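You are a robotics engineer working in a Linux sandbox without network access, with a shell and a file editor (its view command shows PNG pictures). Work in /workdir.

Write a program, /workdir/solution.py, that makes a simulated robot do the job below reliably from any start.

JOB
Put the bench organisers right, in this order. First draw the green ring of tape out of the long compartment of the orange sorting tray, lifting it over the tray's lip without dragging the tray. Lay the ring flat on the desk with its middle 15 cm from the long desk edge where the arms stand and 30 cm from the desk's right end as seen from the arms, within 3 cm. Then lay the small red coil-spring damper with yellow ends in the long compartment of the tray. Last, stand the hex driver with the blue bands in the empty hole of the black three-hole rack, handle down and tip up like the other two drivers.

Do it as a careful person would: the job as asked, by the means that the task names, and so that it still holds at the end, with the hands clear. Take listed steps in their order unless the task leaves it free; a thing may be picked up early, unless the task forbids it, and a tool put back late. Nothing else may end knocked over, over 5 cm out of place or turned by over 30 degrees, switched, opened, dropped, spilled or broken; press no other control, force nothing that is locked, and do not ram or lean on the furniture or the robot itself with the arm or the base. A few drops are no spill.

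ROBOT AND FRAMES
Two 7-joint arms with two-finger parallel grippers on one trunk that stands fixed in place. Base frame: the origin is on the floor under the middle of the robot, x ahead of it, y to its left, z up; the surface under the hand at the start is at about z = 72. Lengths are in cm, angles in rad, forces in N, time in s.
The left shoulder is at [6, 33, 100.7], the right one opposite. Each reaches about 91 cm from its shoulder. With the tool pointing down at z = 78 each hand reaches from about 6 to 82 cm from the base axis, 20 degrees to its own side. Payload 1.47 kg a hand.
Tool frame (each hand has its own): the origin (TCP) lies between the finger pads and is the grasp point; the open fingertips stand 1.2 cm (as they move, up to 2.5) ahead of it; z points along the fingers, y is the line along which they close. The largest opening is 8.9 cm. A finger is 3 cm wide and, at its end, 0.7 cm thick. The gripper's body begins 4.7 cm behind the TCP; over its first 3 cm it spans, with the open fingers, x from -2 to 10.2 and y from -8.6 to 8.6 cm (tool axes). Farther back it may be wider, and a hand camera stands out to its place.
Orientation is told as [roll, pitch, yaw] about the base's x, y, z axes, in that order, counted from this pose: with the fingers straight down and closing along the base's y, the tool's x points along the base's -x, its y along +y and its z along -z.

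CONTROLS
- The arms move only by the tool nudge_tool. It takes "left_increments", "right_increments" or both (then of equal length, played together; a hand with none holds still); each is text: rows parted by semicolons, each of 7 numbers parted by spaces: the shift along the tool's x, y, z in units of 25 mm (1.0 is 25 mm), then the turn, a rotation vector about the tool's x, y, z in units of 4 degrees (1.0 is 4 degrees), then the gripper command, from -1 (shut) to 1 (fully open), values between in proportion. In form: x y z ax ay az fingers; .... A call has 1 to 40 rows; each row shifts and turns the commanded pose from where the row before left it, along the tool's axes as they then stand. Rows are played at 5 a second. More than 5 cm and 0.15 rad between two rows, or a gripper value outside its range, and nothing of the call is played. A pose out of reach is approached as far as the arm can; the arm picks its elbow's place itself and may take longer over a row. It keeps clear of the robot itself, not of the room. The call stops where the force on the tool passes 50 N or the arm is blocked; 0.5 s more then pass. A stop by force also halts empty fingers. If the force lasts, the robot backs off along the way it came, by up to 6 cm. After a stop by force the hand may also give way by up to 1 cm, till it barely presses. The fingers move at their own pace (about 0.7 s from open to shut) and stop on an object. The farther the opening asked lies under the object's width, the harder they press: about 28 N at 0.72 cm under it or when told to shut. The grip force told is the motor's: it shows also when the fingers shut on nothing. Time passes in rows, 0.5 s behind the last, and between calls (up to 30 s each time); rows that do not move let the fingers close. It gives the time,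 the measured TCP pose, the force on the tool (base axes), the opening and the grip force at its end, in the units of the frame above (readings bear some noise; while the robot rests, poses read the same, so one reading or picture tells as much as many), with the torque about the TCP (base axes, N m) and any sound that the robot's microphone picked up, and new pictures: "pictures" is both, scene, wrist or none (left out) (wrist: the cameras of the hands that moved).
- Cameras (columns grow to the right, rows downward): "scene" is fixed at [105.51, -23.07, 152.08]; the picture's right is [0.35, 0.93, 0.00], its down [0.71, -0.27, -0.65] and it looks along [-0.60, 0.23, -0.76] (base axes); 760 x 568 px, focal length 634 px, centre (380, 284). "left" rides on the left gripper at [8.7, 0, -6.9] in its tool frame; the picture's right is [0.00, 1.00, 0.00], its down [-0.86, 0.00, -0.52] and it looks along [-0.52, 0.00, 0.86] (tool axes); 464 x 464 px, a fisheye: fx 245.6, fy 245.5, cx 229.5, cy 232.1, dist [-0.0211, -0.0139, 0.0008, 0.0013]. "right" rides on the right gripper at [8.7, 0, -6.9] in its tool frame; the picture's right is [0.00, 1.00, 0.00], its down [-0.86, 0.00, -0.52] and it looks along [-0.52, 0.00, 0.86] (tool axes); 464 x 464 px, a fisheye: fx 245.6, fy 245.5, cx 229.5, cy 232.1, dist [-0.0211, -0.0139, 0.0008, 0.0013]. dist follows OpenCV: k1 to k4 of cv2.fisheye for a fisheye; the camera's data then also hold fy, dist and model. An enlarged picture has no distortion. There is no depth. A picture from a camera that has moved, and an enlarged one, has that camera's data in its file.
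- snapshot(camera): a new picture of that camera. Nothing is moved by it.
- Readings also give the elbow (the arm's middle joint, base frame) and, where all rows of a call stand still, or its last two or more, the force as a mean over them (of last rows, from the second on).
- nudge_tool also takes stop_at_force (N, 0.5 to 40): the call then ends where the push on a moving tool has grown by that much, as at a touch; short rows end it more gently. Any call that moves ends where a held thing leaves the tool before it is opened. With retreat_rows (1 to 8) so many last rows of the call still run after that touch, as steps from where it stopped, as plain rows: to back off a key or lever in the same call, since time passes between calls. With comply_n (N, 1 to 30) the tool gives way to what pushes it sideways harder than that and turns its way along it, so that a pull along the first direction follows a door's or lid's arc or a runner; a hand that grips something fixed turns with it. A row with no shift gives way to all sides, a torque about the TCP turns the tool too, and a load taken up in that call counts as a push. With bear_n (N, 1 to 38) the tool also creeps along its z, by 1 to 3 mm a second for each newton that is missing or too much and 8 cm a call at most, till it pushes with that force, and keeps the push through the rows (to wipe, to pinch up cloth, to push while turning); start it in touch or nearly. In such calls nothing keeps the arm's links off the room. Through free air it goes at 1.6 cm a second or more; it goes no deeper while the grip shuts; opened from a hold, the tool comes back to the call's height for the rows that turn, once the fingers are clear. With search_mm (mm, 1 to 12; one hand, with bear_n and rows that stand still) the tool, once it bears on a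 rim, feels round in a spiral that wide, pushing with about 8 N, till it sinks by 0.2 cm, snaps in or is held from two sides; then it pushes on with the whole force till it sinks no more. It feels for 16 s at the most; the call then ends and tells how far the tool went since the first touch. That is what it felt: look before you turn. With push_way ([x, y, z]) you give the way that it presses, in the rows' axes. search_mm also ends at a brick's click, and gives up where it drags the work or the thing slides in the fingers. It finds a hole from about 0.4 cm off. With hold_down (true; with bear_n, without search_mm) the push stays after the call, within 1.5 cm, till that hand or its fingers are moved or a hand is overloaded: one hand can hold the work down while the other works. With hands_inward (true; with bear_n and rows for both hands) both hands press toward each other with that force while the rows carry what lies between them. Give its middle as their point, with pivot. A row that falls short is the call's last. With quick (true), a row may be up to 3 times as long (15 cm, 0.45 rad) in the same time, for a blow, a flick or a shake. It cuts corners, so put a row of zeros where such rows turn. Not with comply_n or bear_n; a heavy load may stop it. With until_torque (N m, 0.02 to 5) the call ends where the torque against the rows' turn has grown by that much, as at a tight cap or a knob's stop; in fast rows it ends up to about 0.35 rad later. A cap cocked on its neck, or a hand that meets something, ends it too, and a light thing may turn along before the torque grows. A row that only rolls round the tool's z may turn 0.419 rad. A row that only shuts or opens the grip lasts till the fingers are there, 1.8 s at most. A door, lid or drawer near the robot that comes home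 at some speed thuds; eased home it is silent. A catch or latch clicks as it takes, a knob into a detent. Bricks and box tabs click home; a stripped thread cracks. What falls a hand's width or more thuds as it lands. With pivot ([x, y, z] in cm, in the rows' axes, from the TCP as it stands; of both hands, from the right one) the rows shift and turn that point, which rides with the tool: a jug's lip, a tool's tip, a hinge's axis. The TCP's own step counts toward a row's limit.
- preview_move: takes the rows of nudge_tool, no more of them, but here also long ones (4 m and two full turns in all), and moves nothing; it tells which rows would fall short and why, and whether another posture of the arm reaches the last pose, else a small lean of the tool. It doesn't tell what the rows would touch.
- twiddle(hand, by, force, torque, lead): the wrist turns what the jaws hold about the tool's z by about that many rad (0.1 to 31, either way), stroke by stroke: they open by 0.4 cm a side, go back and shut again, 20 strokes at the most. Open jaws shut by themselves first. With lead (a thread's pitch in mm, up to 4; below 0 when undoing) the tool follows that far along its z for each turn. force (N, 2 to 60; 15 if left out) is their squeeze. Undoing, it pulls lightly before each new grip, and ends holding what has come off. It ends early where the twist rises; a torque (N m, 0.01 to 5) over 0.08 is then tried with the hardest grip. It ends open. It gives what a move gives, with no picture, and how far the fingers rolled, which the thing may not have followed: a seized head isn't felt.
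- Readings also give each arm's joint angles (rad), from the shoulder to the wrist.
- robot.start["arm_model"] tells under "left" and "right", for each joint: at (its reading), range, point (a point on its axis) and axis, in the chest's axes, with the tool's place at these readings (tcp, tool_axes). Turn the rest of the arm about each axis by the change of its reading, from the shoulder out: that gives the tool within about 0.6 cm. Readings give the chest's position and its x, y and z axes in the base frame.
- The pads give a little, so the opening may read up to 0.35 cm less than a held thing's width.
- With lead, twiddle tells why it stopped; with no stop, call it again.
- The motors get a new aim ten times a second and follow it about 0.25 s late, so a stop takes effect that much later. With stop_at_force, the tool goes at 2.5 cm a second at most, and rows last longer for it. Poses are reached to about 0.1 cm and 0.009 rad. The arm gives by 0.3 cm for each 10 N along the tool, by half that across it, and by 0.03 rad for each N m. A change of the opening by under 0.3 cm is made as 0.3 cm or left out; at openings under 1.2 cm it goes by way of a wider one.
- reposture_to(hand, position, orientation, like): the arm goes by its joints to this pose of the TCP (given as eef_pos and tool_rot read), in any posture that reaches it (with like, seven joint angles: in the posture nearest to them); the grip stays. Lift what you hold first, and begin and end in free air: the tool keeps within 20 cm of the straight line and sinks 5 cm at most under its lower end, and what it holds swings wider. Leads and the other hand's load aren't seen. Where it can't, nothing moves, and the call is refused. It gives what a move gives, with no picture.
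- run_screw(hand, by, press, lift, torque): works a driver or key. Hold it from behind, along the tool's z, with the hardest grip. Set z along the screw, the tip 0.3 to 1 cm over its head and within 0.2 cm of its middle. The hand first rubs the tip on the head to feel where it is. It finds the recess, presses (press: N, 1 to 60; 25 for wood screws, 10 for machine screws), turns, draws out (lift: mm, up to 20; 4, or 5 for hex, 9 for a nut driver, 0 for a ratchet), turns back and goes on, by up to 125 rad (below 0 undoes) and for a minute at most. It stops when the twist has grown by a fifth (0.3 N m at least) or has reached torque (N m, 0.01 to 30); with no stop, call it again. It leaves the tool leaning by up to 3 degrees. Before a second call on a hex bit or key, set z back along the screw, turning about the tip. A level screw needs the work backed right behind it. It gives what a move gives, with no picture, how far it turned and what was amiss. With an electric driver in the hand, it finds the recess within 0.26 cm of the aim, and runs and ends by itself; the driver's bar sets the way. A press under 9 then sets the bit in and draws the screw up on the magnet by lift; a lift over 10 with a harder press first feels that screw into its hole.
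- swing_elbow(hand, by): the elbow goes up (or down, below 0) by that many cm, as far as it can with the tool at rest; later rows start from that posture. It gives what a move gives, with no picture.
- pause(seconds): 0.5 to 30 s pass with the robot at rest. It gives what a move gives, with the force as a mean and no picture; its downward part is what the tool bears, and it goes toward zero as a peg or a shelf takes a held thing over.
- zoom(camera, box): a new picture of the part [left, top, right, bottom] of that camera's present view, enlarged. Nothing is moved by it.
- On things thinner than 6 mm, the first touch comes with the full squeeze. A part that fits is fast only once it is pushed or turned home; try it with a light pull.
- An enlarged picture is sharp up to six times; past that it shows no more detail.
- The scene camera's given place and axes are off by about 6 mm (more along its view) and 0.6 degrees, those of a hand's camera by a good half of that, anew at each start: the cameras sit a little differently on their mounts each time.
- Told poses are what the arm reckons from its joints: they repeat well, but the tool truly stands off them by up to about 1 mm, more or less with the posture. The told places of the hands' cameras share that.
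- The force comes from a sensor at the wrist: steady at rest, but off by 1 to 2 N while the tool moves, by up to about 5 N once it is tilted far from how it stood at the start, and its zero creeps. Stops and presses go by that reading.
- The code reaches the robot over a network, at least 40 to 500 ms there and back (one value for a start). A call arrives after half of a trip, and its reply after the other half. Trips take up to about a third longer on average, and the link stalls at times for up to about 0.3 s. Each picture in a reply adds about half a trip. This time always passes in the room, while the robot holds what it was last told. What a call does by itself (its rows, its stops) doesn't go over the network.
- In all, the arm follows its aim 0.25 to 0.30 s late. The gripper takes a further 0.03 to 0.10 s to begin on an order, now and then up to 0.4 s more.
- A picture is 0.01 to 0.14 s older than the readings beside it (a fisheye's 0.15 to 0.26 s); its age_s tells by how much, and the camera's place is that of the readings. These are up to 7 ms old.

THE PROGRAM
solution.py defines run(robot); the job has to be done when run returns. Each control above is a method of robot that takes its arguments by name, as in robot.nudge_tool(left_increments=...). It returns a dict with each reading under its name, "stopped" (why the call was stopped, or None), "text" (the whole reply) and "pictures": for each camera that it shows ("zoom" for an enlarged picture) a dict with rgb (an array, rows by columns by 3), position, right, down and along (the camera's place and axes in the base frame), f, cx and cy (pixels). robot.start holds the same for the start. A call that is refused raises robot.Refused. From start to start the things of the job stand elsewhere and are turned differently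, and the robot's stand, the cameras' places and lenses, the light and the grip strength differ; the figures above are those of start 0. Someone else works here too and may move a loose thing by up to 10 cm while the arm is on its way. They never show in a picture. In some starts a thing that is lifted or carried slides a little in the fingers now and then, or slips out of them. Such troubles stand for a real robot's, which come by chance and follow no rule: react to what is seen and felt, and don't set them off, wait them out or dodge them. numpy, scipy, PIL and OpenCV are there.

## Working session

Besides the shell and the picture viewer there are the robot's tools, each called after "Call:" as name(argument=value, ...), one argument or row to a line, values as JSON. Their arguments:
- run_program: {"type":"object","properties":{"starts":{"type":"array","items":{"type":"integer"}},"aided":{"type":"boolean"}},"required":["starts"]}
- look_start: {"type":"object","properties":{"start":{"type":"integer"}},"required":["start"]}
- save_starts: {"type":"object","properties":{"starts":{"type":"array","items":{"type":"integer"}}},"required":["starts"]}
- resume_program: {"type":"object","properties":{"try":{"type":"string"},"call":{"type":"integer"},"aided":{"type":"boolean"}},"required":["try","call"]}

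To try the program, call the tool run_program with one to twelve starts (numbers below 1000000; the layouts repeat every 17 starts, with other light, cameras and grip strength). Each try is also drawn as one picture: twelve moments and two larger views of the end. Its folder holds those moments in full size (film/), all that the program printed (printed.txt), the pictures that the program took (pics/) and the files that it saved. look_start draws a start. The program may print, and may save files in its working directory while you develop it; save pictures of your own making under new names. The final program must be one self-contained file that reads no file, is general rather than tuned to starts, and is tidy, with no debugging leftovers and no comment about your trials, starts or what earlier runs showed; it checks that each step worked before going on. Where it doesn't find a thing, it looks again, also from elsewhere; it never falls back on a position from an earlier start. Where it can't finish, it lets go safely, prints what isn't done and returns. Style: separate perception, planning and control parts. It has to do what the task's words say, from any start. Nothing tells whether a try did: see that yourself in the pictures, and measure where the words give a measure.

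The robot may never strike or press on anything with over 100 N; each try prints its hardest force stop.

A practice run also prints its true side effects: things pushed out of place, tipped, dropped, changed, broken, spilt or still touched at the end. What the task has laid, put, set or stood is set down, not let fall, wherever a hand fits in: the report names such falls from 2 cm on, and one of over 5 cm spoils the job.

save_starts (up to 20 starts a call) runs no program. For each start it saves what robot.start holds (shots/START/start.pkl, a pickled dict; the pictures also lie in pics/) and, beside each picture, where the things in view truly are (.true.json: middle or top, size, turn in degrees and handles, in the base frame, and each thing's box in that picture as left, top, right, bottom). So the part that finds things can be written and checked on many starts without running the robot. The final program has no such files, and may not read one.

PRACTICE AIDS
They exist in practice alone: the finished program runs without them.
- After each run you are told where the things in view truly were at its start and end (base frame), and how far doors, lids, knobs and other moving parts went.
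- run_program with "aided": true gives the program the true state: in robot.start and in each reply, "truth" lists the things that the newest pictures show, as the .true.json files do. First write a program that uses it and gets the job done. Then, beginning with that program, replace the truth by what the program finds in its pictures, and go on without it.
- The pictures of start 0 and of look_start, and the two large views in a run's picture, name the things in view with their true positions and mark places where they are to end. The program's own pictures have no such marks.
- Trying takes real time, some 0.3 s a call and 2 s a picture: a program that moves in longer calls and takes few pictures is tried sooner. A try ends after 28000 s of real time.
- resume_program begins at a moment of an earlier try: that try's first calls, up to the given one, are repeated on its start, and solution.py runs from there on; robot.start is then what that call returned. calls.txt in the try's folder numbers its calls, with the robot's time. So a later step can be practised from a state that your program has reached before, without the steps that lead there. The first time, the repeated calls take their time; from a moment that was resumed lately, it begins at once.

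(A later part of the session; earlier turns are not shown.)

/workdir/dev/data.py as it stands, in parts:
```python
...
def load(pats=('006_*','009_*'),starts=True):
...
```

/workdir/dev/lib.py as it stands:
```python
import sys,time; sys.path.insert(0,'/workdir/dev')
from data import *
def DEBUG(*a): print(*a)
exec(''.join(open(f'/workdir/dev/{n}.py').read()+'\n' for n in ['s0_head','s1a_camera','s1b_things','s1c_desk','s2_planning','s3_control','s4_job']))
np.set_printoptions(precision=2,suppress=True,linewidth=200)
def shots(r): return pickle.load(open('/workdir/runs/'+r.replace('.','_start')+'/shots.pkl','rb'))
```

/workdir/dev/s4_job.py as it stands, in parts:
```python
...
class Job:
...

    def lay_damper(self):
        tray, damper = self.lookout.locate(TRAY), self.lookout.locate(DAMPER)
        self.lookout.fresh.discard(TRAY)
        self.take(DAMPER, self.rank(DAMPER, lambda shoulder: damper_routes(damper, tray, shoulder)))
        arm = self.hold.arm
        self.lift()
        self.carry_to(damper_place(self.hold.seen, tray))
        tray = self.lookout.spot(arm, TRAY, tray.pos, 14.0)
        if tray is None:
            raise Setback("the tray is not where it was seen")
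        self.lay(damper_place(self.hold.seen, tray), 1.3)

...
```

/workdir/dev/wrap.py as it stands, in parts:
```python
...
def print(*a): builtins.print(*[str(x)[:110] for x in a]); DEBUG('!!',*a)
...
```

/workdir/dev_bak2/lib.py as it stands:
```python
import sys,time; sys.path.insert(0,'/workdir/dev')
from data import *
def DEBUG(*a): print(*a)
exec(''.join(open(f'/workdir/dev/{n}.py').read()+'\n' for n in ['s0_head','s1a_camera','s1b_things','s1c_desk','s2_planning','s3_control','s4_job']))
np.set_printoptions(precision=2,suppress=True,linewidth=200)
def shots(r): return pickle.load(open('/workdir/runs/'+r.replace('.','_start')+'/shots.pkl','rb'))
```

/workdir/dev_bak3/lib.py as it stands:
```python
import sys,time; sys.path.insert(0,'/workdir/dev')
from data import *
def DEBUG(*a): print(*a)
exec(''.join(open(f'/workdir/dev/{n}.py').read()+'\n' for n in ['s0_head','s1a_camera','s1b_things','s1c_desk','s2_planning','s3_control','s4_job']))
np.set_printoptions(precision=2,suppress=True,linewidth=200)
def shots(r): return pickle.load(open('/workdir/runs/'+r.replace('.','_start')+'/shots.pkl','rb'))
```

```bash
cd /workdir/runs; echo widths; grep -h "take/set_fingers" 01[4]*/log.txt 023*/log.txt | grep "^nud" | awk '{k=$NF; sub(/\/.*/,"",k); printf "%s %.1f\n",k,$(NF-2)}' | sort | uniq -c | tr '\n' ';'; echo; for s in 5 6 7 8; do echo "== $s"; grep -E "lay_tape/take/(set_fingers|feel)|lay_tape/lift" 024_start$s/log.txt | grep "^nud" | tail -n +4 | sed -E 's/\] \[[^]]*\]/]/; s/stopped in row.*/STOP/; s/lay_tape.//; s/  +/ /g; s/nud //' | tr '\n' ';' | cut -c1-520; echo; done; echo == 9; grep -E 'DROP|\*moved (spare|comp)|insp.*damper|damper/take/(feel|set_f)|!!' 024_start9/log.txt | sed -n '/DROP at lay_damper/,$p' | sed -E 's/\] \[[^]]*\]/]/; s/\*moved (....).*->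 /\1 -> /; s/stopped in row.*/STOP/; s/lay_damper//; s/  +/ /g' | cut -c1-70 | head -32; python3 - <<'E'
import json
for t in json.load(open('/workdir/shots/4/pics/000_scene.true.json')) if 0 else []: pass
import glob
f=sorted(glob.glob('/workdir/shots/4/**/*scene*true.json',recursive=True))[0]
d=json.load(open(f)); d=d if isinstance(d,list) else d.get('things',d)
for t in d:
    if t['name'] in('spare damper','sorting tray','insulating tape'): print({k:v for k,v in t.items() if k!='box'})
E
```

```text
widths
      1 lay_damper 1.1;      1 lay_damper 1.3;      7 lay_damper 1.4;     18 lay_tape 6.2;      4 stand_driver 0.0;     29 stand_driver 1.6;      1 stand_driver 1.7;
== 5
l [43.5 14.2 74.9] 8.0 82.9 take/feel ;l [43.8 13.9 75.4] 6.19 84.3 take/set_fingers ;l [43.5 14.2 77.7] 6.19 86.0 lift/move ;r [43.6 13. 75.8] 8.0 130.2 take/feel STOP;r [43.6 13.1 75.8] 8.0 170.2 take/feel STOP;l [43.9 13.2 75.7] 8.0 208.0 take/feel STOP;l [44. 13.1 75.7] 8.0 243.8 take/feel STOP;r [44.5 12.6 74.9] 8.0 285.9 take/feel ;r [44.5 12.6 75. ] 6.48 291.9 take/set_fingers ;r [44.5 12.6 78.1] 6.48 293.7 lift/move ;

== 6
l [39.6 8.1 75.8] 8.0 54.3 take/feel STOP;l [39.6 7.9 75.8] 8.0 74.0 take/feel STOP;r [38.9 7.3 74.8] 8.0 99.4 take/feel ;r [38.9 7.3 74.9] 6.48 105.1 take/set_fingers ;r [38.9 7.3 78.1] 6.48 106.6 lift/move ;

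== 7
r [38.6 13.2 75.7] 8.0 73.5 take/feel STOP;r [38.6 13.2 75.7] 8.0 104.7 take/feel STOP;l [38.2 13.6 75. ] 8.0 138.5 take/feel STOP;l [38.4 13.3 75.4] 6.21 139.7 take/set_fingers ;l [38.2 13.5 77.7] 6.21 141.1 lift/move ;r [38.7 13.3 74.8] 8.0 179.7 take/feel ;r [38.7 13.3 74.9] 6.46 186.3 take/set_fingers ;r [38.6 13.3 78.2] 6.43 188.6 lift/move ;

== 8
l [38.3 7.6 75.7] 8.0 42.1 take/feel STOP;l [38.4 7.6 75.7] 8.0 59.7 take/feel STOP;r [38.5 7.2 74.9] 8.0 84.3 take/feel ;r [38.5 7.2 75. ] 6.47 89.9 take/set_fingers ;r [38.4 7.1 78. ] 6.47 91.5 lift/move ;

== 9
 DROP at /carry_to 4 of 14
 !! Setback: dropped on purpose
 insp 26 red damper 1.012 [33.11 14.95 74.1 ] 35.9 err [-0.19 0.15]
 insp 27 red damper 0.929 [32.49 14.45 75.1 ] 35.7 err [-0.81 -0.35]
 insp 28 red damper 0.894 [32.59 14.43 75.1 ] 40.4 err [-0.71 -0.37]
 insp 29 red damper 0.897 [32.51 14.39 75.1 ] 35.8 err [-0.79 -0.41]
 insp 30 red damper 0.893 [32.56 14.43 75.1 ] 40.1 err [-0.74 -0.37]
nud l [32.6 14.5 76.6] 3.6 155.4 /take/feel STOP
nud l [32.6 14.4 76.7] 1.41 156.7 /take/set_fingers 
 comp -> [39. 10.1 72.4] -89.0 None /take/set_fingers 156.7
 sort -> [35.3 10. 73.1] -89.0 0 /take/set_fingers 156.7
 comp -> [43.4 7.7 72.4] -95.0 None /carry_to/carry/move 160.6
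 comp -> [47.2 5.5 72.4] -95.0 None /lay/move 162.7
 !! Setback: the red damper did not come to rest at the expected heigh
 comp -> [42.3 9.3 72.4] -92.0 None recover/put_back/carry/move 166.9
 spar -> [34.6 13.2 73.5] -168.0 10 recover/let_go/set_fingers 169.2
 insp 33 red damper 1.06 [35.05 13.51 72.7 ] 13.2 err [0.45 0.31]
 insp 34 red damper 1.095 [34.94 13.58 72.7 ] 11.6 err [0.34 0.38]
nud l [35.1 13.5 76.6] 3.63 185.7 /take/feel STOP
 !! Setback: the fingers came down on something
 insp 37 red damper 1.075 [34.94 13.54 72.7 ] 8.2 err [0.24 0.34]
 insp 38 red damper 1.13 [34.92 13.42 72.7 ] 14.9 err [0.22 0.22]
 insp 39 red damper 1.127 [35.02 13.47 72.7 ] 13.9 err [0.32 0.27]
nud l [33.4 13. 76.4] 3.6 207.5 /take/feel STOP
 !! Setback: the fingers came down on something
 insp 42 red damper 1.089 [36.5 13.17 75.1 ] 11.3 err [1.8 0.07]
 !! Setback: the red damper is not where it was seen
 insp 46 red damper 1.087 [36.53 13.25 75.1 ] 11.3 err [1.83 0.15]
 !! Setback: the red damper is not where it was seen
 insp 50 red damper 1.132 [34.77 13.6 72.7 ] 9.3 err [0.07 0.5 ]
 insp 51 red damper 1.12 [34.74 13.58 72.7 ] 9.4 err [0.04 0.48]
nud l [38.1 13.6 77.1] 3.57 272.3 /take/feel STOP
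{'name': 'insulating tape', 'centre': [38.7, 10.0, 73.3], 'size': [6.2, 6.2, 1.9], 'yaw': -90.0, 'tilt': 0, 'foot_top_z': [72.4, 74.3]}
{'name': 'spare damper', 'centre': [41.0, 36.1, 72.7], 'size': [5.6, 1.4, 1.4], 'yaw': -95.0, 'tilt': 0, 'foot_top_z': [72.0, 73.4]}
{'name': 'sorting tray', 'top': [38.7, 10.0, 72.4], 'size': [11.6, 6.4], 'yaw': -90.0}
{'name': 'sorting tray', 'centre': [35.0, 10.0, 73.1], 'size': [13.0, 15.0, 2.2], 'yaw': -90.0, 'tilt': 0, 'foot_top_z': [72.0, 74.2]}
```

```bash
cd /workdir/runs; python3 - <<'E'
import glob,re
for f in sorted(glob.glob('0*/log.txt')):
    if f[:3] in('024','022','021'): continue
    last={}; out=[]
    for l in open(f):
        if 'take/set_fingers' in l and l.startswith('nud'): last={}
        m=re.search(r'\*held (\w+).*?\[(.*?)\] (\S+) (\S+) (\S+)',l)
        if m:
            v=[float(x) for x in m[2].split()]
            if m[1] in last: out.append(f"{m[1][:4]}({v[0]-last[m[1]][0]:+.1f},{v[2]-last[m[1]][2]:+.1f})t{m[4]}")
            last[m[1]]=v
    if out: print(f[:-8],*out)
E
grep -B6 "lay_tape/lay/move stopped" 012_start21/log.txt | sed -E 's/\] \[[^]]*\]/]/' | cut -c1-110
```

```text
009_start25 spar(-0.0,+0.4)t0
011_start27 insu(+0.0,+0.2)t1
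011_start28 spar(-0.0,+0.3)t1
012_start21 insu(+0.0,+3.4)t5 spar(-0.1,+0.3)t1
012_start27 blue(-0.2,+0.1)t1
012_start29 spar(+0.1,+0.3)t4 blue(-0.2,+0.0)t1
013_start21 spar(-0.1,+0.2)t1
014_start1 insu(-0.0,+0.2)t1
014_start2 blue(-0.2,+0.0)t1 blue(-0.2,+0.0)t0
014_start6 spar(-0.0,+0.2)t1 blue(-0.1,-0.0)t11
015_start21 blue(-0.3,+0.0)t0
023_start1 insu(+0.0,+0.4)t2
023_start4 blue(-0.2,-0.0)t7
nud r [38.9  9.6 74.8] 7.99 26.2 lay_tape/take/feel 
nud r [39.   9.6 74.9] 6.19 27.3 lay_tape/take/set_fingers 
   *held insulating tape [ 0.25 -0.06  1.56] -90.0 0 6.19 27.3
nud r [39.   9.5 78.2] 6.19 28.9 lay_tape/lift/move 
nud r [ 33.2 -10.3  78.2] 6.12 32.7 lay_tape/carry_to/carry/move 
   *held insulating tape [0.29 0.09 4.92] -95.0 5 6.12 32.7
nud r [ 33.3 -10.4  78.2] 5.0 33.4 lay_tape/lay/move stopped in row 1 (right hand): the held thing left the to
```

```bash
cd /workdir/runs; sed -n '/DROP/,$p' 024_start5/log.txt | grep -v "^rep" | head -24 | sed -E 's/\] \[[^]]*\]/]/; s/  +/ /g' | cut -c1-135; cd ../dev; python3 - <<'E'
from lib import *
from PIL import Image
S=shots('024.5'); 
im=Image.new('RGB',(464*2,464))
for k,i in enumerate((14,15)): im.paste(Image.fromarray(S[i]['pic']['rgb']),(464*k,0))
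im.save('tile.png')
E
```

```text
 DROP at lay_tape/carry_to 0 of 12
nud r [42.5 11.7 78.1] 7.4 40.3 lay_tape/carry_to/carry/move 
 *moved insulating tape [43.7 15. 76.5] -90.0 -> [43.6 14. 73.3] -90.0 0 lay_tape/carry_to/carry/move 40.3
nud r [42.5 11.7 78.2] 4.99 41.8 lay_tape/carry_to/carry/move/set_fingers 
 !! Setback: dropped on purpose
nud r [42.5 11.7 78.2] 8.0 43.2 recover/let_go/set_fingers 
nud l [ 32. 55. 103.7] 8.88 45.2 recover/set_fingers 
nud r [42.5 11.8 84.1] 8.0 46.8 recover/rise/shift 
nud r [42.4 11.8 97. ] 8.0 49.2 recover/rise/shift 
nud r [42.4 11.8 97. ] 8.88 50.8 recover/set_fingers 
 spot 12 green tape ring 0.877 [43.68 13.97] 3.2 err [ 0.08 -0.03]
 spot 13 orange tray 0.641 [40.39 15.2 ] 0.4 err [0.39 0.22]
 rank 4 [(0.17, 'l', 0.0), (0.18, 'r', 0.0), (0.26, 'r', 0.0), (0.44, 'l', 0.0)] 0.702
nud l [43.7 14. 84. ] 8.0 74.5 lay_tape/take/move 
 insp 14 green tape ring 0.964 [43.53 14.24 74.1 ] 3.2 err [-0.07 0.24]
nud l [43.5 14.2 77.5] 8.0 77.2 lay_tape/take/move 
 insp 15 green tape ring 0.779 [43.58 14.23 74.1 ] 3.2 err [-0.02 0.23]
nud l [43.7 14.2 77.3] 8.0 79.3 lay_tape/take/move 
nud l [43.5 14.2 74.9] 8.0 82.9 lay_tape/take/feel 
nud l [43.8 13.9 75.4] 6.19 84.3 lay_tape/take/set_fingers 
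 *held insulating tape [0.14 0.03 2.06] -90.0 0 6.19 84.3
 *moved comp [43.7 15. 72.4] -90.0 -> [43.9 15.6 72.4] -90.0 None lay_tape/take/set_fingers 84.3
 *moved sorting tray [40. 15. 73.1] -90.0 -> [40.2 15.6 73.1] -90.0 0 lay_tape/take/set_fingers 84.3
nud l [43.5 14.2 77.7] 6.19 86.0 lay_tape/lift/move 
```

View /workdir/dev/tile.png

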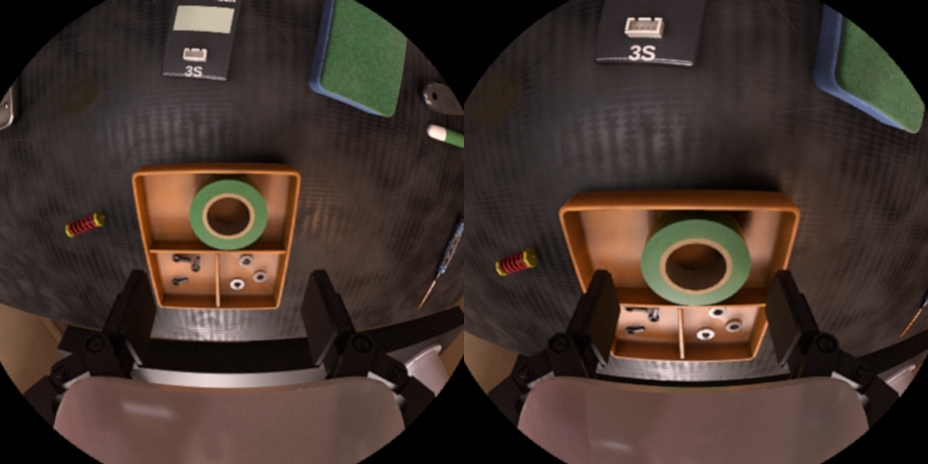

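```bash
cd /workdir/dev; ls -la; wc -l s*.py; cat build.sh; cat ed.py; cat hook_drop.py
```

```text
total 2188
drwxr-xr-x  2 agent agent    4096 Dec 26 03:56 .
drwxr-xr-x 11 agent agent    4096 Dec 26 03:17 ..
-rw-r--r--  1 agent agent    6715 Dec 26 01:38 aided_job.py
-rwxr-xr-x  1 agent agent     216 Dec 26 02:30 brief.sh
-rwxr-xr-x  1 agent agent     423 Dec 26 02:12 build.sh
-rw-r--r--  1 agent agent    1259 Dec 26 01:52 data.py
-rw-r--r--  1 agent agent     385 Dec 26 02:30 ed.py
-rw-r--r--  1 agent agent     996 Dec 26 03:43 hook_drop.py
-rw-r--r--  1 agent agent    1659 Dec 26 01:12 kin0.py
-rw-r--r--  1 agent agent     405 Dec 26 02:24 lib.py
-rw-r--r--  1 agent agent    6787 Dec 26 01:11 probe2.py
-rw-r--r--  1 agent agent    2222 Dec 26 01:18 probe3.py
-rw-r--r--  1 agent agent     473 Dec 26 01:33 probe4.py
-rw-r--r--  1 agent agent    1076 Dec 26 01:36 probe5.py
-rw-r--r--  1 agent agent    1721 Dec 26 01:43 probe6.py
-rw-r--r--  1 agent agent     743 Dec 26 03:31 resume_ring.py
-rw-r--r--  1 agent agent    3615 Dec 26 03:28 s0_head.py
-rw-r--r--  1 agent agent    2244 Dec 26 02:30 s1a_camera.py
-rw-r--r--  1 agent agent   12333 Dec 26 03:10 s1b_things.py
-rw-r--r--  1 agent agent    5529 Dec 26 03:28 s1c_desk.py
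-rw-r--r--  1 agent agent   18332 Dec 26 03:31 s2_planning.py
-rw-r--r--  1 agent agent   10140 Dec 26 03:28 s3_control.py
-rw-r--r--  1 agent agent   18004 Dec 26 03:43 s4_job.py
-rw-r--r--  1 agent agent     406 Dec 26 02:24 show.py
-rw-r--r--  1 agent agent    1229 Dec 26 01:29 t_col.py
-rw-r--r--  1 agent agent     731 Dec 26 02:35 t_desk.py
-rw-r--r--  1 agent agent    1326 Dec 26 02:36 t_desk2.py
-rw-r--r--  1 agent agent     169 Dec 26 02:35 t_desk3.py
-rw-r--r--  1 agent agent     441 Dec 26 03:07 t_desk4.py
-rw-r--r--  1 agent agent     958 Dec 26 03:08 t_desk5.py
-rw-r--r--  1 agent agent    1662 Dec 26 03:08 t_desk6.py
-rw-r--r--  1 agent agent     390 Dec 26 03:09 t_desk7.py
-rw-r--r--  1 agent agent    2569 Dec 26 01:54 t_find.py
-rw-r--r--  1 agent agent    1004 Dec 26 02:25 t_height.py
-rw-r--r--  1 agent agent    1037 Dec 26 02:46 t_height2.py
-rw-r--r--  1 agent agent     475 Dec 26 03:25 t_moved.py
-rw-r--r--  1 agent agent    1625 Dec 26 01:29 t_plan.py
-rw-r--r--  1 agent agent     860 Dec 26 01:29 t_plan2.py
-rw-r--r--  1 agent agent     937 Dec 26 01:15 t_plan3.py
-rw-r--r--  1 agent agent    1433 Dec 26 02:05 t_plan4.py
-rw-r--r--  1 agent agent     858 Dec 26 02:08 t_plan5.py
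-rw-r--r--  1 agent agent     909 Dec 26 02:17 t_plan6.py
-rw-r--r--  1 agent agent    1212 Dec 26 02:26 t_plan7.py
-rw-r--r--  1 agent agent     615 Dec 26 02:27 t_plan8.py
-rw-r--r--  1 agent agent     892 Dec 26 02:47 t_plan9.py
-rw-r--r--  1 agent agent    1137 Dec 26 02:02 t_seat.py
-rw-r--r--  1 agent agent    1372 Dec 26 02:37 t_seat2.py
-rw-r--r--  1 agent agent     765 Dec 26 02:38 t_seat3.py
-rw-r--r--  1 agent agent     591 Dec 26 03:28 t_snag.py
-rw-r--r--  1 agent agent  501369 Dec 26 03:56 tile.png
-rw-r--r--  1 agent agent     677 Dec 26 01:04 tile.py
-rw-r--r--  1 agent agent 1459486 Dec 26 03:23 tile_500123.png
-rw-r--r--  1 agent agent    3692 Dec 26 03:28 wrap.py
  106 s0_head.py
   43 s1a_camera.py
  248 s1b_things.py
  102 s1c_desk.py
  371 s2_planning.py
  235 s3_control.py
  391 s4_job.py
    7 show.py
 1503 total
#!/bin/bash
# build.sh [dev]
cd /workdir/dev; python3 - "$@" <<'P'
import sys,re
s='\n\n\n'.join(open(n+'.py').read().strip('\n') for n in ['s0_head','s1a_camera','s1b_things','s1c_desk','s2_planning','s3_control','s4_job'])+'\n'
if len(sys.argv)>1: s+=open('wrap.py').read()
else: s=re.sub(r'(?m)^ *DEBUG\(.*\n','',s)
open('../solution.py','w').write(s); compile(s,'solution','exec'); print(len(s.splitlines()),'lines')
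P
def sub(p,a,b):
    p='/workdir/dev/'+p; s=open(p).read(); assert a in s,(p,a); open(p,'w').write(s.replace(a,b))
def between(p,a,b,new):
    p='/workdir/dev/'+p; s=open(p).read(); i=s.index(a); j=s.index(b,i) if b else len(s); open(p,'w').write(s[:i]+new+s[j:])
H,CAM,TH,DK,P,C,J=[n+'.py' for n in ['s0_head','s1a_camera','s1b_things','s1c_desk','s2_planning','s3_control','s4_job']]


_send0=Arm._send; DROP={}
def _send(self,rows,**o):
    tag=stack()
    for key in list(DROP):
      if key in tag:
        if DROP[key]<len(rows)-1:
            k=max(0,DROP.pop(key)); DEBUG('DROP at',key,k,'of',len(rows))
            f=[2*self.aimed_opening/FULL_OPENING-1]*k+[2*(self.opening+1.2)/FULL_OPENING-1]*2
            text=";".join(" ".join(f"{v:.5f}" for v in (*(s/2.5),*(np.degrees(t)/4),g)) for (s,t),g in zip(rows[:k+2],f))
            self.station.call("nudge_tool",**{f"{self.side}_increments":text})
            self.set_fingers(self.aimed_opening)
            return "dropped on purpose"
        DROP[key]-=len(rows)
    return _send0(self,rows,**o)
Arm._send=_send
_run2=run
def run(robot):
    rng=np.random.default_rng(int(abs(robot.start['left_eef_pos'][0])*1000))
    for key,(lo,hi) in DROPS.items(): DROP[key]=int(rng.integers(lo,hi))
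    if SKIP_DAMPER: Job.damper_is_laid=lambda self: True
    if SKIP_DRIVER: Job.driver_is_stood=lambda self: True
    _run2(robot)
```

```bash
cd /workdir/dev; cat s0_head.py s2_planning.py
```

```text
"""Put the bench organisers right.

1. Lift the green tape ring out of the tray and lay it at the asked place on the desk.
2. Lay the red damper in the tray's long compartment.
3. Stand the blue-banded hex driver in the rack's empty hole.

The parts of this file: geometry, perception, planning, control, and the job itself.
Lengths are in cm, angles in rad, and places in the robot's base frame.
"""
from dataclasses import dataclass, replace
from itertools import islice
from operator import itemgetter

import cv2
import numpy as np
from scipy.spatial.transform import Rotation

# ======================================================================================
# The things of the job, the robot's hand, and geometry
# ======================================================================================

DESK_Z = 72.0
TAPE_FROM_EDGE, TAPE_FROM_END = 15.0, 30.0

TAPE_RADIUS, TAPE_CORE_RADIUS, TAPE_HEIGHT = 3.1, 2.05, 1.9
TRAY_LENGTH, TRAY_WIDTH, TRAY_HEIGHT, TRAY_FLOOR = 15.0, 13.0, 2.2, 0.4
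BAY_OFFSET, BAY_LENGTH, BAY_WIDTH = 3.7, 12.4, 7.0     # the tray's long compartment
DAMPER_RADIUS, DAMPER_END = 0.7, 2.2                   # its yellow ends, from its middle
DRIVER_LENGTH, DRIVER_RADIUS = 16.8, 0.8
DRIVER_SHAFT, DRIVER_TOP_BAND, DRIVER_END_BANDS = 2.3, -0.25, -7.0      # from its middle toward its tip
RACK_HEIGHT, RACK_FLOOR = 5.0, 0.4
HOLE_SIZE, HOLE_PITCH = 2.1, 3.2
STANDING_BAND = RACK_FLOOR + DRIVER_LENGTH / 2 + DRIVER_TOP_BAND - RACK_HEIGHT      # over the rack's top

FULL_OPENING = 8.9
FINGER_HALF_WIDTH, FINGER_THICKNESS = 1.5, 0.7
CAMERA_IN_TOOL = np.array([8.7, 0.0, -6.9])

UP = np.array([0.0, 0.0, 1.0])
FINGERS_DOWN = np.diag([-1.0, 1.0, -1.0])


def wrap(angle, period=2 * np.pi):
    return (angle + period / 2) % period - period / 2


def heading(angle):
    return np.array([np.cos(angle), np.sin(angle), 0.0])


def bearing(vector):
    return float(np.arctan2(vector[1], vector[0]))


def at_height(point, z):
    return np.array([point[0], point[1], z], float)


def flat_distance(a, b):
    return float(np.hypot(a[0] - b[0], a[1] - b[1]))


def finger_reach(opening):
    """How far the fingertips stand ahead of the TCP; they swing on an arc as they close."""
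    return float(np.interp(opening, [0.0, 1.6, 3.6, 6.2, 8.0, 8.9], [2.47, 2.55, 2.5, 2.12, 1.6, 1.25]))


@dataclass(frozen=True, eq=False)
class Pose:
    """A tool pose: the roll tilts the closing line out of the level, and the pitch turns about that line.

    The yaw is not wrapped: it tells the way round.
    """
    pos: np.ndarray
    yaw: float
    pitch: float = 0.0
    roll: float = 0.0

    @property
    def axes(self):
        return Rotation.from_euler("ZXY", [self.yaw, self.roll, self.pitch]).as_matrix() @ FINGERS_DOWN

    @property
    def angles(self):
        return np.array([self.yaw, self.pitch, self.roll])

    def moved(self, shift):
        return replace(self, pos=self.pos + shift)

    def at(self, z):
        return replace(self, pos=at_height(self.pos, z))

    def steps_to(self, goal, shift, turn):
        """Evenly spaced poses up to the goal, no farther apart than shift and turn."""
        way, swing = goal.pos - self.pos, goal.angles - self.angles
        count = max(1, int(np.ceil(max(np.linalg.norm(way) / shift, np.linalg.norm(swing) / turn))))
        return [Pose(self.pos + way * k / count, *(self.angles + swing * k / count)) for k in range(1, count)] + [goal]


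def steps_along(start, poses, shift, turn):
    steps = []
    for before, after in zip([start, *poses], poses):
        steps += before.steps_to(after, shift, turn)
    return steps


# ======================================================================================
# Planning: arm postures
# ======================================================================================

TRAVEL_Z = 97.0          # height of the TCP for moves across the desk
CLUTTER_Z = 91.0         # nothing on the desk is taller
MAST = np.outer(np.arange(72.0, 150.0, 6.0), UP)[None]     # the pole between the shoulders
HAND_POINTS = np.array([[0, 0, -2], [0, 5.5, -6], [0, -5.5, -6], [8, 0, -8], [-3.5, 0, -10], [0, 0, -16], [0, 0, -24]])
BEAM = 120               # postures kept at each step of a search


def _turns(axes, angles):
    """Rotation matrices about unit axes (n, 3) by angles (n,)."""
    return Rotation.from_rotvec(axes * angles[:, None]).as_matrix()


def _beads(start, end, count):
    return start[:, None] + (end - start)[:, None] * np.linspace(0, 1, count)[None, :, None]


def least_gap(a, b):
    """Least distance between two sets of points, for each posture."""
    return np.linalg.norm(a[:, :, None] - b[:, None], axis=-1).min(axis=(1, 2))


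class Kinematics:
    """One arm's model. Every method works on many postures (n, 7) at once."""

    def __init__(self, model, chest_position, chest_axes):
        chest = np.array(chest_axes, float).T
        self.zero = np.array(model["at"], float)
        self.low, self.high = np.array(model["range"], float).T
        self.points = np.array(model["point"]) @ chest.T + chest_position
        self.axes = np.array(model["axis"]) @ chest.T
        self.axes /= np.linalg.norm(self.axes, axis=1, keepdims=True)
        self.tcp = chest @ model["tcp"] + chest_position
        self.tool = chest @ np.array(model["tool_axes"], float).T
        self.shoulder = self.points[0]
        self.base = (self.shoulder - np.outer([-6, 0, 6, 12, 18, 24], UP))[None]      # what never moves
        self.shunned = []       # postures in which the arm got stuck

    def forward(self, q):
        """The TCP, the tool's axes, and each joint's point and axis."""
        turn, shift = np.tile(np.eye(3), (len(q), 1, 1)), np.zeros((len(q), 3))
        points, axes = [], []
        for k in range(7):
            points.append(turn @ self.points[k] + shift)
            axes.append(turn @ self.axes[k])
            joint = _turns(axes[k], q[:, k] - self.zero[k])
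            turn = joint @ turn
            shift = np.einsum("nij,nj->ni", joint, shift - points[k]) + points[k]
        return turn @ self.tcp + shift, turn @ self.tool, np.stack(points, 1), np.stack(axes, 1)

    @staticmethod
    def _jacobian(tcp, points, axes):
        return np.concatenate([np.cross(axes, tcp[:, None] - points) / 100, axes], 2).transpose(0, 2, 1)

    def close_in(self, q, pose, rounds):
        """Least joint motion toward the pose, which is how the arm follows its rows."""
        goal_axes = pose.axes
        for _ in range(rounds):
            tcp, tool, points, axes = self.forward(q)
            error = np.c_[(pose.pos - tcp) / 100,
                          Rotation.from_matrix(goal_axes @ tool.transpose(0, 2, 1)).as_rotvec()]
            jac = self._jacobian(tcp, points, axes)
            gram = jac @ jac.transpose(0, 2, 1) + 1e-5 * np.eye(6)
            step = np.einsum("nij,ni->nj", jac, np.linalg.solve(gram, error[..., None])[..., 0])
            q = q + step / np.maximum(1.0, np.abs(step).max(axis=1, keepdims=True) / 0.5)
        return q, np.linalg.norm(error, axis=1)

    def postures(self, pose, count=400):
        """A spread of postures that put the tool at the pose."""
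        seeds = np.random.default_rng(0).uniform(self.low, self.high, (count, 7))
        q, error = self.close_in(seeds, pose, 25)
        q = wrap(q)
        return q[(error < 1e-3) & np.all((q > self.low) & (q < self.high), axis=1)]

    def _body(self, tcp, tool, points, axes):
        """Points on the shoulder with its column and the upper arm, on the forearm, and on the wrist and hand."""
        column = points[:, :1] - np.outer([6, 12, 18, 24], UP)
        shoulder = _beads(points[:, 0] - 4 * axes[:, 1], points[:, 0] + 7 * axes[:, 1], 2)
        inner = np.concatenate([column, shoulder, _beads(points[:, 0], points[:, 2], 6)], 1)
        hand = tcp[:, None] + np.einsum("nij,kj->nki", tool, HAND_POINTS)
        wrist = _beads(points[:, 4], points[:, 4] - 6 * axes[:, 5], 2)
        return inner, _beads(points[:, 3], points[:, 4], 6), np.concatenate([wrist, hand], 1)

    def outline(self, joints):
        return np.concatenate(self._body(*self.forward(joints[None])), 1)

    def strain(self, q, other):
        """How awkward each posture is: 0 is easy, and from 1 on it is not to be used."""
        tcp, tool, points, axes = self.forward(q)
        inner, forearm, outer = self._body(tcp, tool, points, axes)
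        moving = np.concatenate([forearm, outer], 1)
        room = np.minimum(q - self.low, self.high - q)
        ease = np.linalg.svd(self._jacobian(tcp, points, axes), compute_uv=False)[:, -1]
        margins = [(np.delete(room, 3, axis=1).min(axis=1), 0.1, 0.7),      # value, least, easy
                   (room[:, 3], 0.1, 0.35),
                   (ease, 0.025, 0.08),
                   (points[:, 3, 2] - DESK_Z, 24.0, 36.0),
                   (points[:, 4, 2] - DESK_Z, 8.0, 14.0),
                   (least_gap(outer, inner), 13.5, 19.0),
                   (least_gap(moving, MAST), 11.0, 16.0),
                   (least_gap(moving, other), 16.0, 24.0)]
        return np.max([np.clip((easy - value) / (easy - least), 0, None) for value, least, easy in margins], axis=0)

    def risk(self, q):
        """How many of the shunned postures each posture lies near."""
        return sum(np.abs(q - bad).max(axis=1) < 1.0 for bad in self.shunned)

    def elbow_swung(self, q, pose, amount):
        """The postures after the joints have moved by this much with the tool at rest."""
        tcp, _, points, axes = self.forward(q)
        idle = np.linalg.svd(self._jacobian(tcp, points, axes))[2][:, -1]
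        return self.close_in(q + amount * idle, pose, 3)

    def swing_cost(self, start, ends, other):
        """What straight moves of the joints cost: infinite unless they keep high and clear of the robot."""
        count = 16
        tcp, *links = self.forward(_beads(np.tile(start, (len(ends), 1)), ends, count).reshape(-1, 7))
        inner, forearm, outer = self._body(tcp, *links)
        moving = np.concatenate([forearm, outer], 1)
        margins = np.array([moving[..., 2].min(axis=1) - CLUTTER_Z - 6.0, least_gap(outer, inner) - 13.0,
                            least_gap(moving, other) - 16.0, least_gap(moving, MAST) - 12.0])
        least = np.minimum(margins[:, :1] - 0.5, 0.0)       # an arm that starts too near may still leave
        clear = np.all(margins > least, axis=0).reshape(-1, count).all(axis=1)
        way = np.linalg.norm(np.diff(tcp.reshape(-1, count, 3), axis=1), axis=2)
        detour = way.sum(axis=1) - np.linalg.norm(tcp[count - 1] - tcp[0])
        return np.where(clear, 0.05 * np.linalg.norm(ends - start, axis=1) + 0.005 * detour, np.inf)


@dataclass(eq=False)
class Plan:
    """Steps of (pose, posture): with a posture the arm goes by its joints, without one by rows."""
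    steps: list
    cost: float

    def up_to(self, goal):
        return self.steps[:1 + next(k for k, (pose, _) in enumerate(self.steps) if pose is goal)]


def plan_route(model, joints, other, start, legs, swing_first):
    """Beam search for easy postures along a route; None if there are none.

    Each leg is (pose, free). On a free leg the arm may swing its elbow; on the others it only follows rows.
    With swing_first the arm first goes to the start by its joints, else it is there already.
    """
    q, cost, trail = joints[None], np.zeros(1), []
    if swing_first:
        q = model.postures(start)
        if not len(q):
            return None
        strain = model.strain(q, other)
        cost = np.where(strain < 1, model.swing_cost(joints, q, other) + strain ** 3 + model.risk(q), np.inf)
        q, cost = q[cost < np.inf], cost[cost < np.inf]
        if not len(q):
            return None
        trail.append((start, q, np.zeros(len(q), int), np.ones(len(q), bool)))
    allowed = max(1.0, model.strain(q, other).min() + 0.05)
    for goal, free in legs:
        for pose in start.steps_to(goal, 5.0, 0.25):
            moved, error = model.close_in(q, pose, 4)
            options = [(moved, error)]
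            if free:
                options += [model.elbow_swung(moved, pose, amount) for amount in (-0.35, 0.35)]
            parent = np.tile(np.arange(len(q)), len(options))
            by_joints = np.arange(len(parent)) >= len(q)
            moved, error = (np.concatenate(part) for part in zip(*options))
            strain = model.strain(moved, other)
            whirl = np.abs(moved - q[parent]).max(axis=1)
            total = cost[parent] + 0.3 * strain ** 3 + 0.1 * whirl ** 2 + 0.04 * by_joints + model.risk(moved)
            order = np.argsort(total)
            order = order[((strain < allowed) & (error < 2e-3) & (whirl < 0.8))[order]]
            if not len(order):
                return None
            unlike = np.unique(np.round(moved[order] / 0.2), axis=0, return_index=True)[1]
            keep = order[np.sort(unlike)[:BEAM]]
            q, cost = moved[keep], total[keep]
            trail.append((pose, q, parent[keep], by_joints[keep]))
        start = goal
    steps, k = [], int(np.argmin(cost))
    for pose, postures, parent, by_joints in reversed(trail):
        steps.append((pose, postures[k] if by_joints[k] else None))
        k = parent[k]
    return Plan(steps[::-1], float(cost.min()))


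def high_above(model, pose):
    """The pose at travel height, shifted where that would be too near the shoulder or too far from it."""
    way = pose.pos - model.shoulder
    reach = float(np.clip(np.hypot(way[0], way[1]), 33.0, 62.0))
    return replace(pose, pos=at_height(model.shoulder + reach * heading(bearing(way)), TRAVEL_Z))


# ======================================================================================
# Planning: grips and routes
# ======================================================================================

CARRY_Z = 78.2           # of the TCP: what hangs in the fingers clears the tray's lip
CLEAR_Z = 84.0           # of the TCP: the hand is clear of what it worked on, and sees round it
DRIVER_GRIP_AT = -1.2    # from the driver's middle toward its tip
DRIVER_HANDLE = (-3.0, -5.2, -0.8, -7.7, 0.8)       # places to take it by for laying it elsewhere
BACK_OUT = 5.5           # from the driver, once it stands


@dataclass(frozen=True)
class Grip:
    """Openings of the fingers for a thing: to come down over it, to squeeze it, as it is held, to let it go."""
    approach: float
    squeeze: float
    width: float
    release: float


GRIPS = {TAPE: Grip(8.0, 5.0, 2 * TAPE_RADIUS, 8.0),
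         DAMPER: Grip(3.6, 0.0, 2 * DAMPER_RADIUS, 2.4),
         DRIVER: Grip(3.8, 0.0, 2 * DRIVER_RADIUS, 2.2)}


class Route:
    """A way to grasp a thing and take it somewhere."""

    def __init__(self, grasp, onward, penalty=0.0):
        self.grasp, self.penalty = grasp, penalty
        self.hover, self.last = grasp.at(CLEAR_Z), onward[-1][0]
        self.legs = [(self.hover, True), (grasp, False), (grasp.at(CARRY_Z), False), *onward]


def fingertips(pose, opening):
    """Points (5, 2, 3) along the ends of the two fingers."""
    side = (opening + FINGER_THICKNESS) / 2
    ends = lattice(np.linspace(-FINGER_HALF_WIDTH, FINGER_HALF_WIDTH, 5), [-side, side], finger_reach(opening))
    return pose.pos + ends @ pose.axes.T


def snagging(grasp, grip, obstacles):
    """A penalty for fingers that would come down on obstacles, each given as (middle, radius)."""
    tips = fingertips(grasp, grip.approach)[..., :2]
    gaps = np.array([np.linalg.norm(tips - middle[:2], axis=-1).min() - radius for middle, radius in obstacles])
    return 7.0 * np.clip(0.9 - gaps, 0.0, None).sum()


def re_aimed(pose, before, after):
    """The pose, carried along with a thing from one place to another."""
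    turn = after.yaw - before.yaw
    return replace(pose, pos=after.pos + Rotation.from_rotvec(turn * UP).apply(pose.pos - before.pos),
                   yaw=pose.yaw + turn)


def laying_legs(grasp, end):
    """Half of the way without turning, to get into the open; then on, down, and up again."""
    halfway = grasp.moved((end.pos - grasp.pos) / 2)
    return [(halfway.at(CARRY_Z), True), (end.at(CARRY_Z), True), (end, False), (end.at(CLEAR_Z), False)]


def laying_route(grasp, thing, place, penalty=0.0):
    return Route(grasp, laying_legs(grasp, re_aimed(grasp, thing, place)), penalty)


def bay_of(tray):
    """The middle of the floor of the tray's long compartment."""
    return at_height(tray.pos + BAY_OFFSET * heading(tray.yaw), DESK_Z + TRAY_FLOOR)


def in_bay(point, tray):
    way = point - bay_of(tray)
    return abs(way @ heading(tray.yaw)) < BAY_WIDTH / 2 and abs(way @ heading(tray.yaw + np.pi / 2)) < BAY_LENGTH / 2


def tape_place(tape, goal):
    return replace(tape, pos=at_height(goal, TAPE.z - TRAY_FLOOR))


def tape_routes(tape, tray, goal):
    """The fingers close along the compartment; outside it, by choice, along the tray's nearest side."""
    if in_bay(tape.pos, tray):
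        ways = [(tray.yaw, 0.0)]
    else:
        away = bearing(tape.pos - tray.pos)
        ways = [(away + wrap(tray.yaw - away, np.pi / 2) + turn, turn) for turn in np.arange(4) * np.pi / 4]
    pos = tape.pos + (finger_reach(GRIPS[TAPE].width) - TAPE_HEIGHT + 0.55) * UP
    return [laying_route(Pose(pos, yaw + flip), tape, tape_place(tape, goal), penalty)
            for yaw, penalty in ways for flip in (0.0, np.pi)]


def pinch(pose, grip):
    """The pose at a rod's axis, drawn back along its fingers until their tips just clear what the rod lies on."""
    x, y, z = pose.axes[2]
    lowest = FINGER_HALF_WIDTH * abs(x) + (grip.approach / 2 + 0.4) * abs(y) - finger_reach(grip.width) * z
    return pose.moved(pose.axes[:, 2] * (lowest + 0.1 - grip.width / 2) / z)


def rod_grasps(rod, stations, grip, shoulder):
    """(grasp, penalty) at stations along a lying rod, the first preferred, with the hand upright or leaning.

    A lean along the rod keeps a fair grip. One across it, away from the shoulder, leaves less of the rod in the pads.
    """
    outward = bearing(rod.pos - shoulder)
    leans = [(way, pitch, -np.copysign(across, np.sin(outward - way)), penalty)
             for along, across, penalty in ((0.0, 0.0, 0.0), (0.25, 0.0, 0.6), (0.35, 0.08, 1.3), (0.4, 0.17, 2.4))
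             for way in (rod.yaw, rod.yaw + np.pi) for pitch in sorted({along, -along})]
    return [(pinch(Pose(rod.pos + station * heading(rod.yaw), *angles), grip),
             penalty + 1.2 * np.sqrt(abs(station - stations[0]))) for station in stations for *angles, penalty in leans]


def damper_place(damper, tray):
    """Along the middle of the compartment, whichever way round is nearer."""
    return replace(damper, pos=bay_of(tray) + DAMPER_RADIUS * UP,
                   yaw=damper.yaw + wrap(tray.yaw + np.pi / 2 - damper.yaw, np.pi))


def damper_routes(damper, tray, shoulder):
    return [laying_route(grasp, damper, damper_place(damper, tray), penalty)
            for grasp, penalty in rod_grasps(damper, (0.0, DAMPER_END, -DAMPER_END), GRIPS[DAMPER], shoulder)]


def crowding(grasp, hole):
    """A penalty for a hand that comes near the row of tall things in which the rack stands."""
    row = hole.pos + np.outer(np.arange(-12.0, 8.0), heading(hole.yaw))
    hand = grasp.pos + HAND_POINTS @ grasp.axes.T
    return max(0.0, 6.5 - least_gap(hand[None, :, :2], row[None, :, :2])[0])


def handy_place(driver, first_seen, shoulder):
    """The free spot where the driver was first seen, shifted along its own line if that is close to the shoulder."""
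    outward = np.sign((first_seen.pos - shoulder) @ heading(first_seen.yaw)) * heading(first_seen.yaw)
    shift = np.clip(31.0 - flat_distance(first_seen.pos, shoulder), 0.0, 5.0) * outward
    return replace(driver, pos=first_seen.pos + shift, yaw=driver.yaw + wrap(first_seen.yaw - driver.yaw))


def relaying_routes(driver, place, hole, shoulder):
    """Ways to take the driver by its handle and lay it elsewhere."""
    return [laying_route(grasp, driver, place, penalty + crowding(grasp, hole))
            for grasp, penalty in rod_grasps(driver, DRIVER_HANDLE, GRIPS[DRIVER], shoulder)]


def driver_seat(grasp, driver):
    """Where a driver that lies on the desk sits in the fingers."""
    middle = grasp.axes.T @ (driver.pos - grasp.pos)
    return np.array([middle[0], middle[2], grasp.pitch])


def driver_end(seat, hole, yaw):
    """The pose that holds the driver upright on the hole's floor."""
    upright = Pose(at_height(hole.pos, DESK_Z + RACK_FLOOR + DRIVER_LENGTH / 2), yaw, np.pi / 2 + seat[2])
    return upright.moved(-upright.axes @ [seat[0], 0.0, seat[1]])


def standing_legs(end):
    """To a pose in front of the rack, over the hole, down into it, and back out."""
    over = end.moved((RACK_HEIGHT + 1.2) * UP)
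    return [(over.moved(5.5 * heading(end.yaw)), True), (over, True), (end, False),
            (end.moved(-BACK_OUT * end.axes[:, 2]), False)]


def standing_routes(driver, hole, shoulder):
    """The hand leans toward the tip as it grasps, so that it stays clear of the desk once the driver is upright.

    It comes to the rack from the side that faces the shoulder, turning either way round. It comes a little askew,
    from the side away from the neighbouring driver, which the thick part of a finger would otherwise rub.
    """
    grasp = pinch(Pose(driver.pos + DRIVER_GRIP_AT * heading(driver.yaw), driver.yaw + np.pi, -0.26), GRIPS[DRIVER])
    facing = bearing(shoulder - hole.pos)
    facing += wrap(hole.yaw + np.pi / 2 - facing, np.pi)
    routes = []
    for skew in np.sign(wrap(facing - hole.yaw)) * np.array([0.05, 0.28]):
        turn = wrap(facing + skew - grasp.yaw)
        for yaw in (grasp.yaw + turn, grasp.yaw + turn - np.copysign(2 * np.pi, turn)):
            end = driver_end(driver_seat(grasp, driver), hole, yaw)
            routes.append(Route(grasp, standing_legs(end), 0.6 * abs(skew) + crowding(grasp, hole)))
    return routes
```

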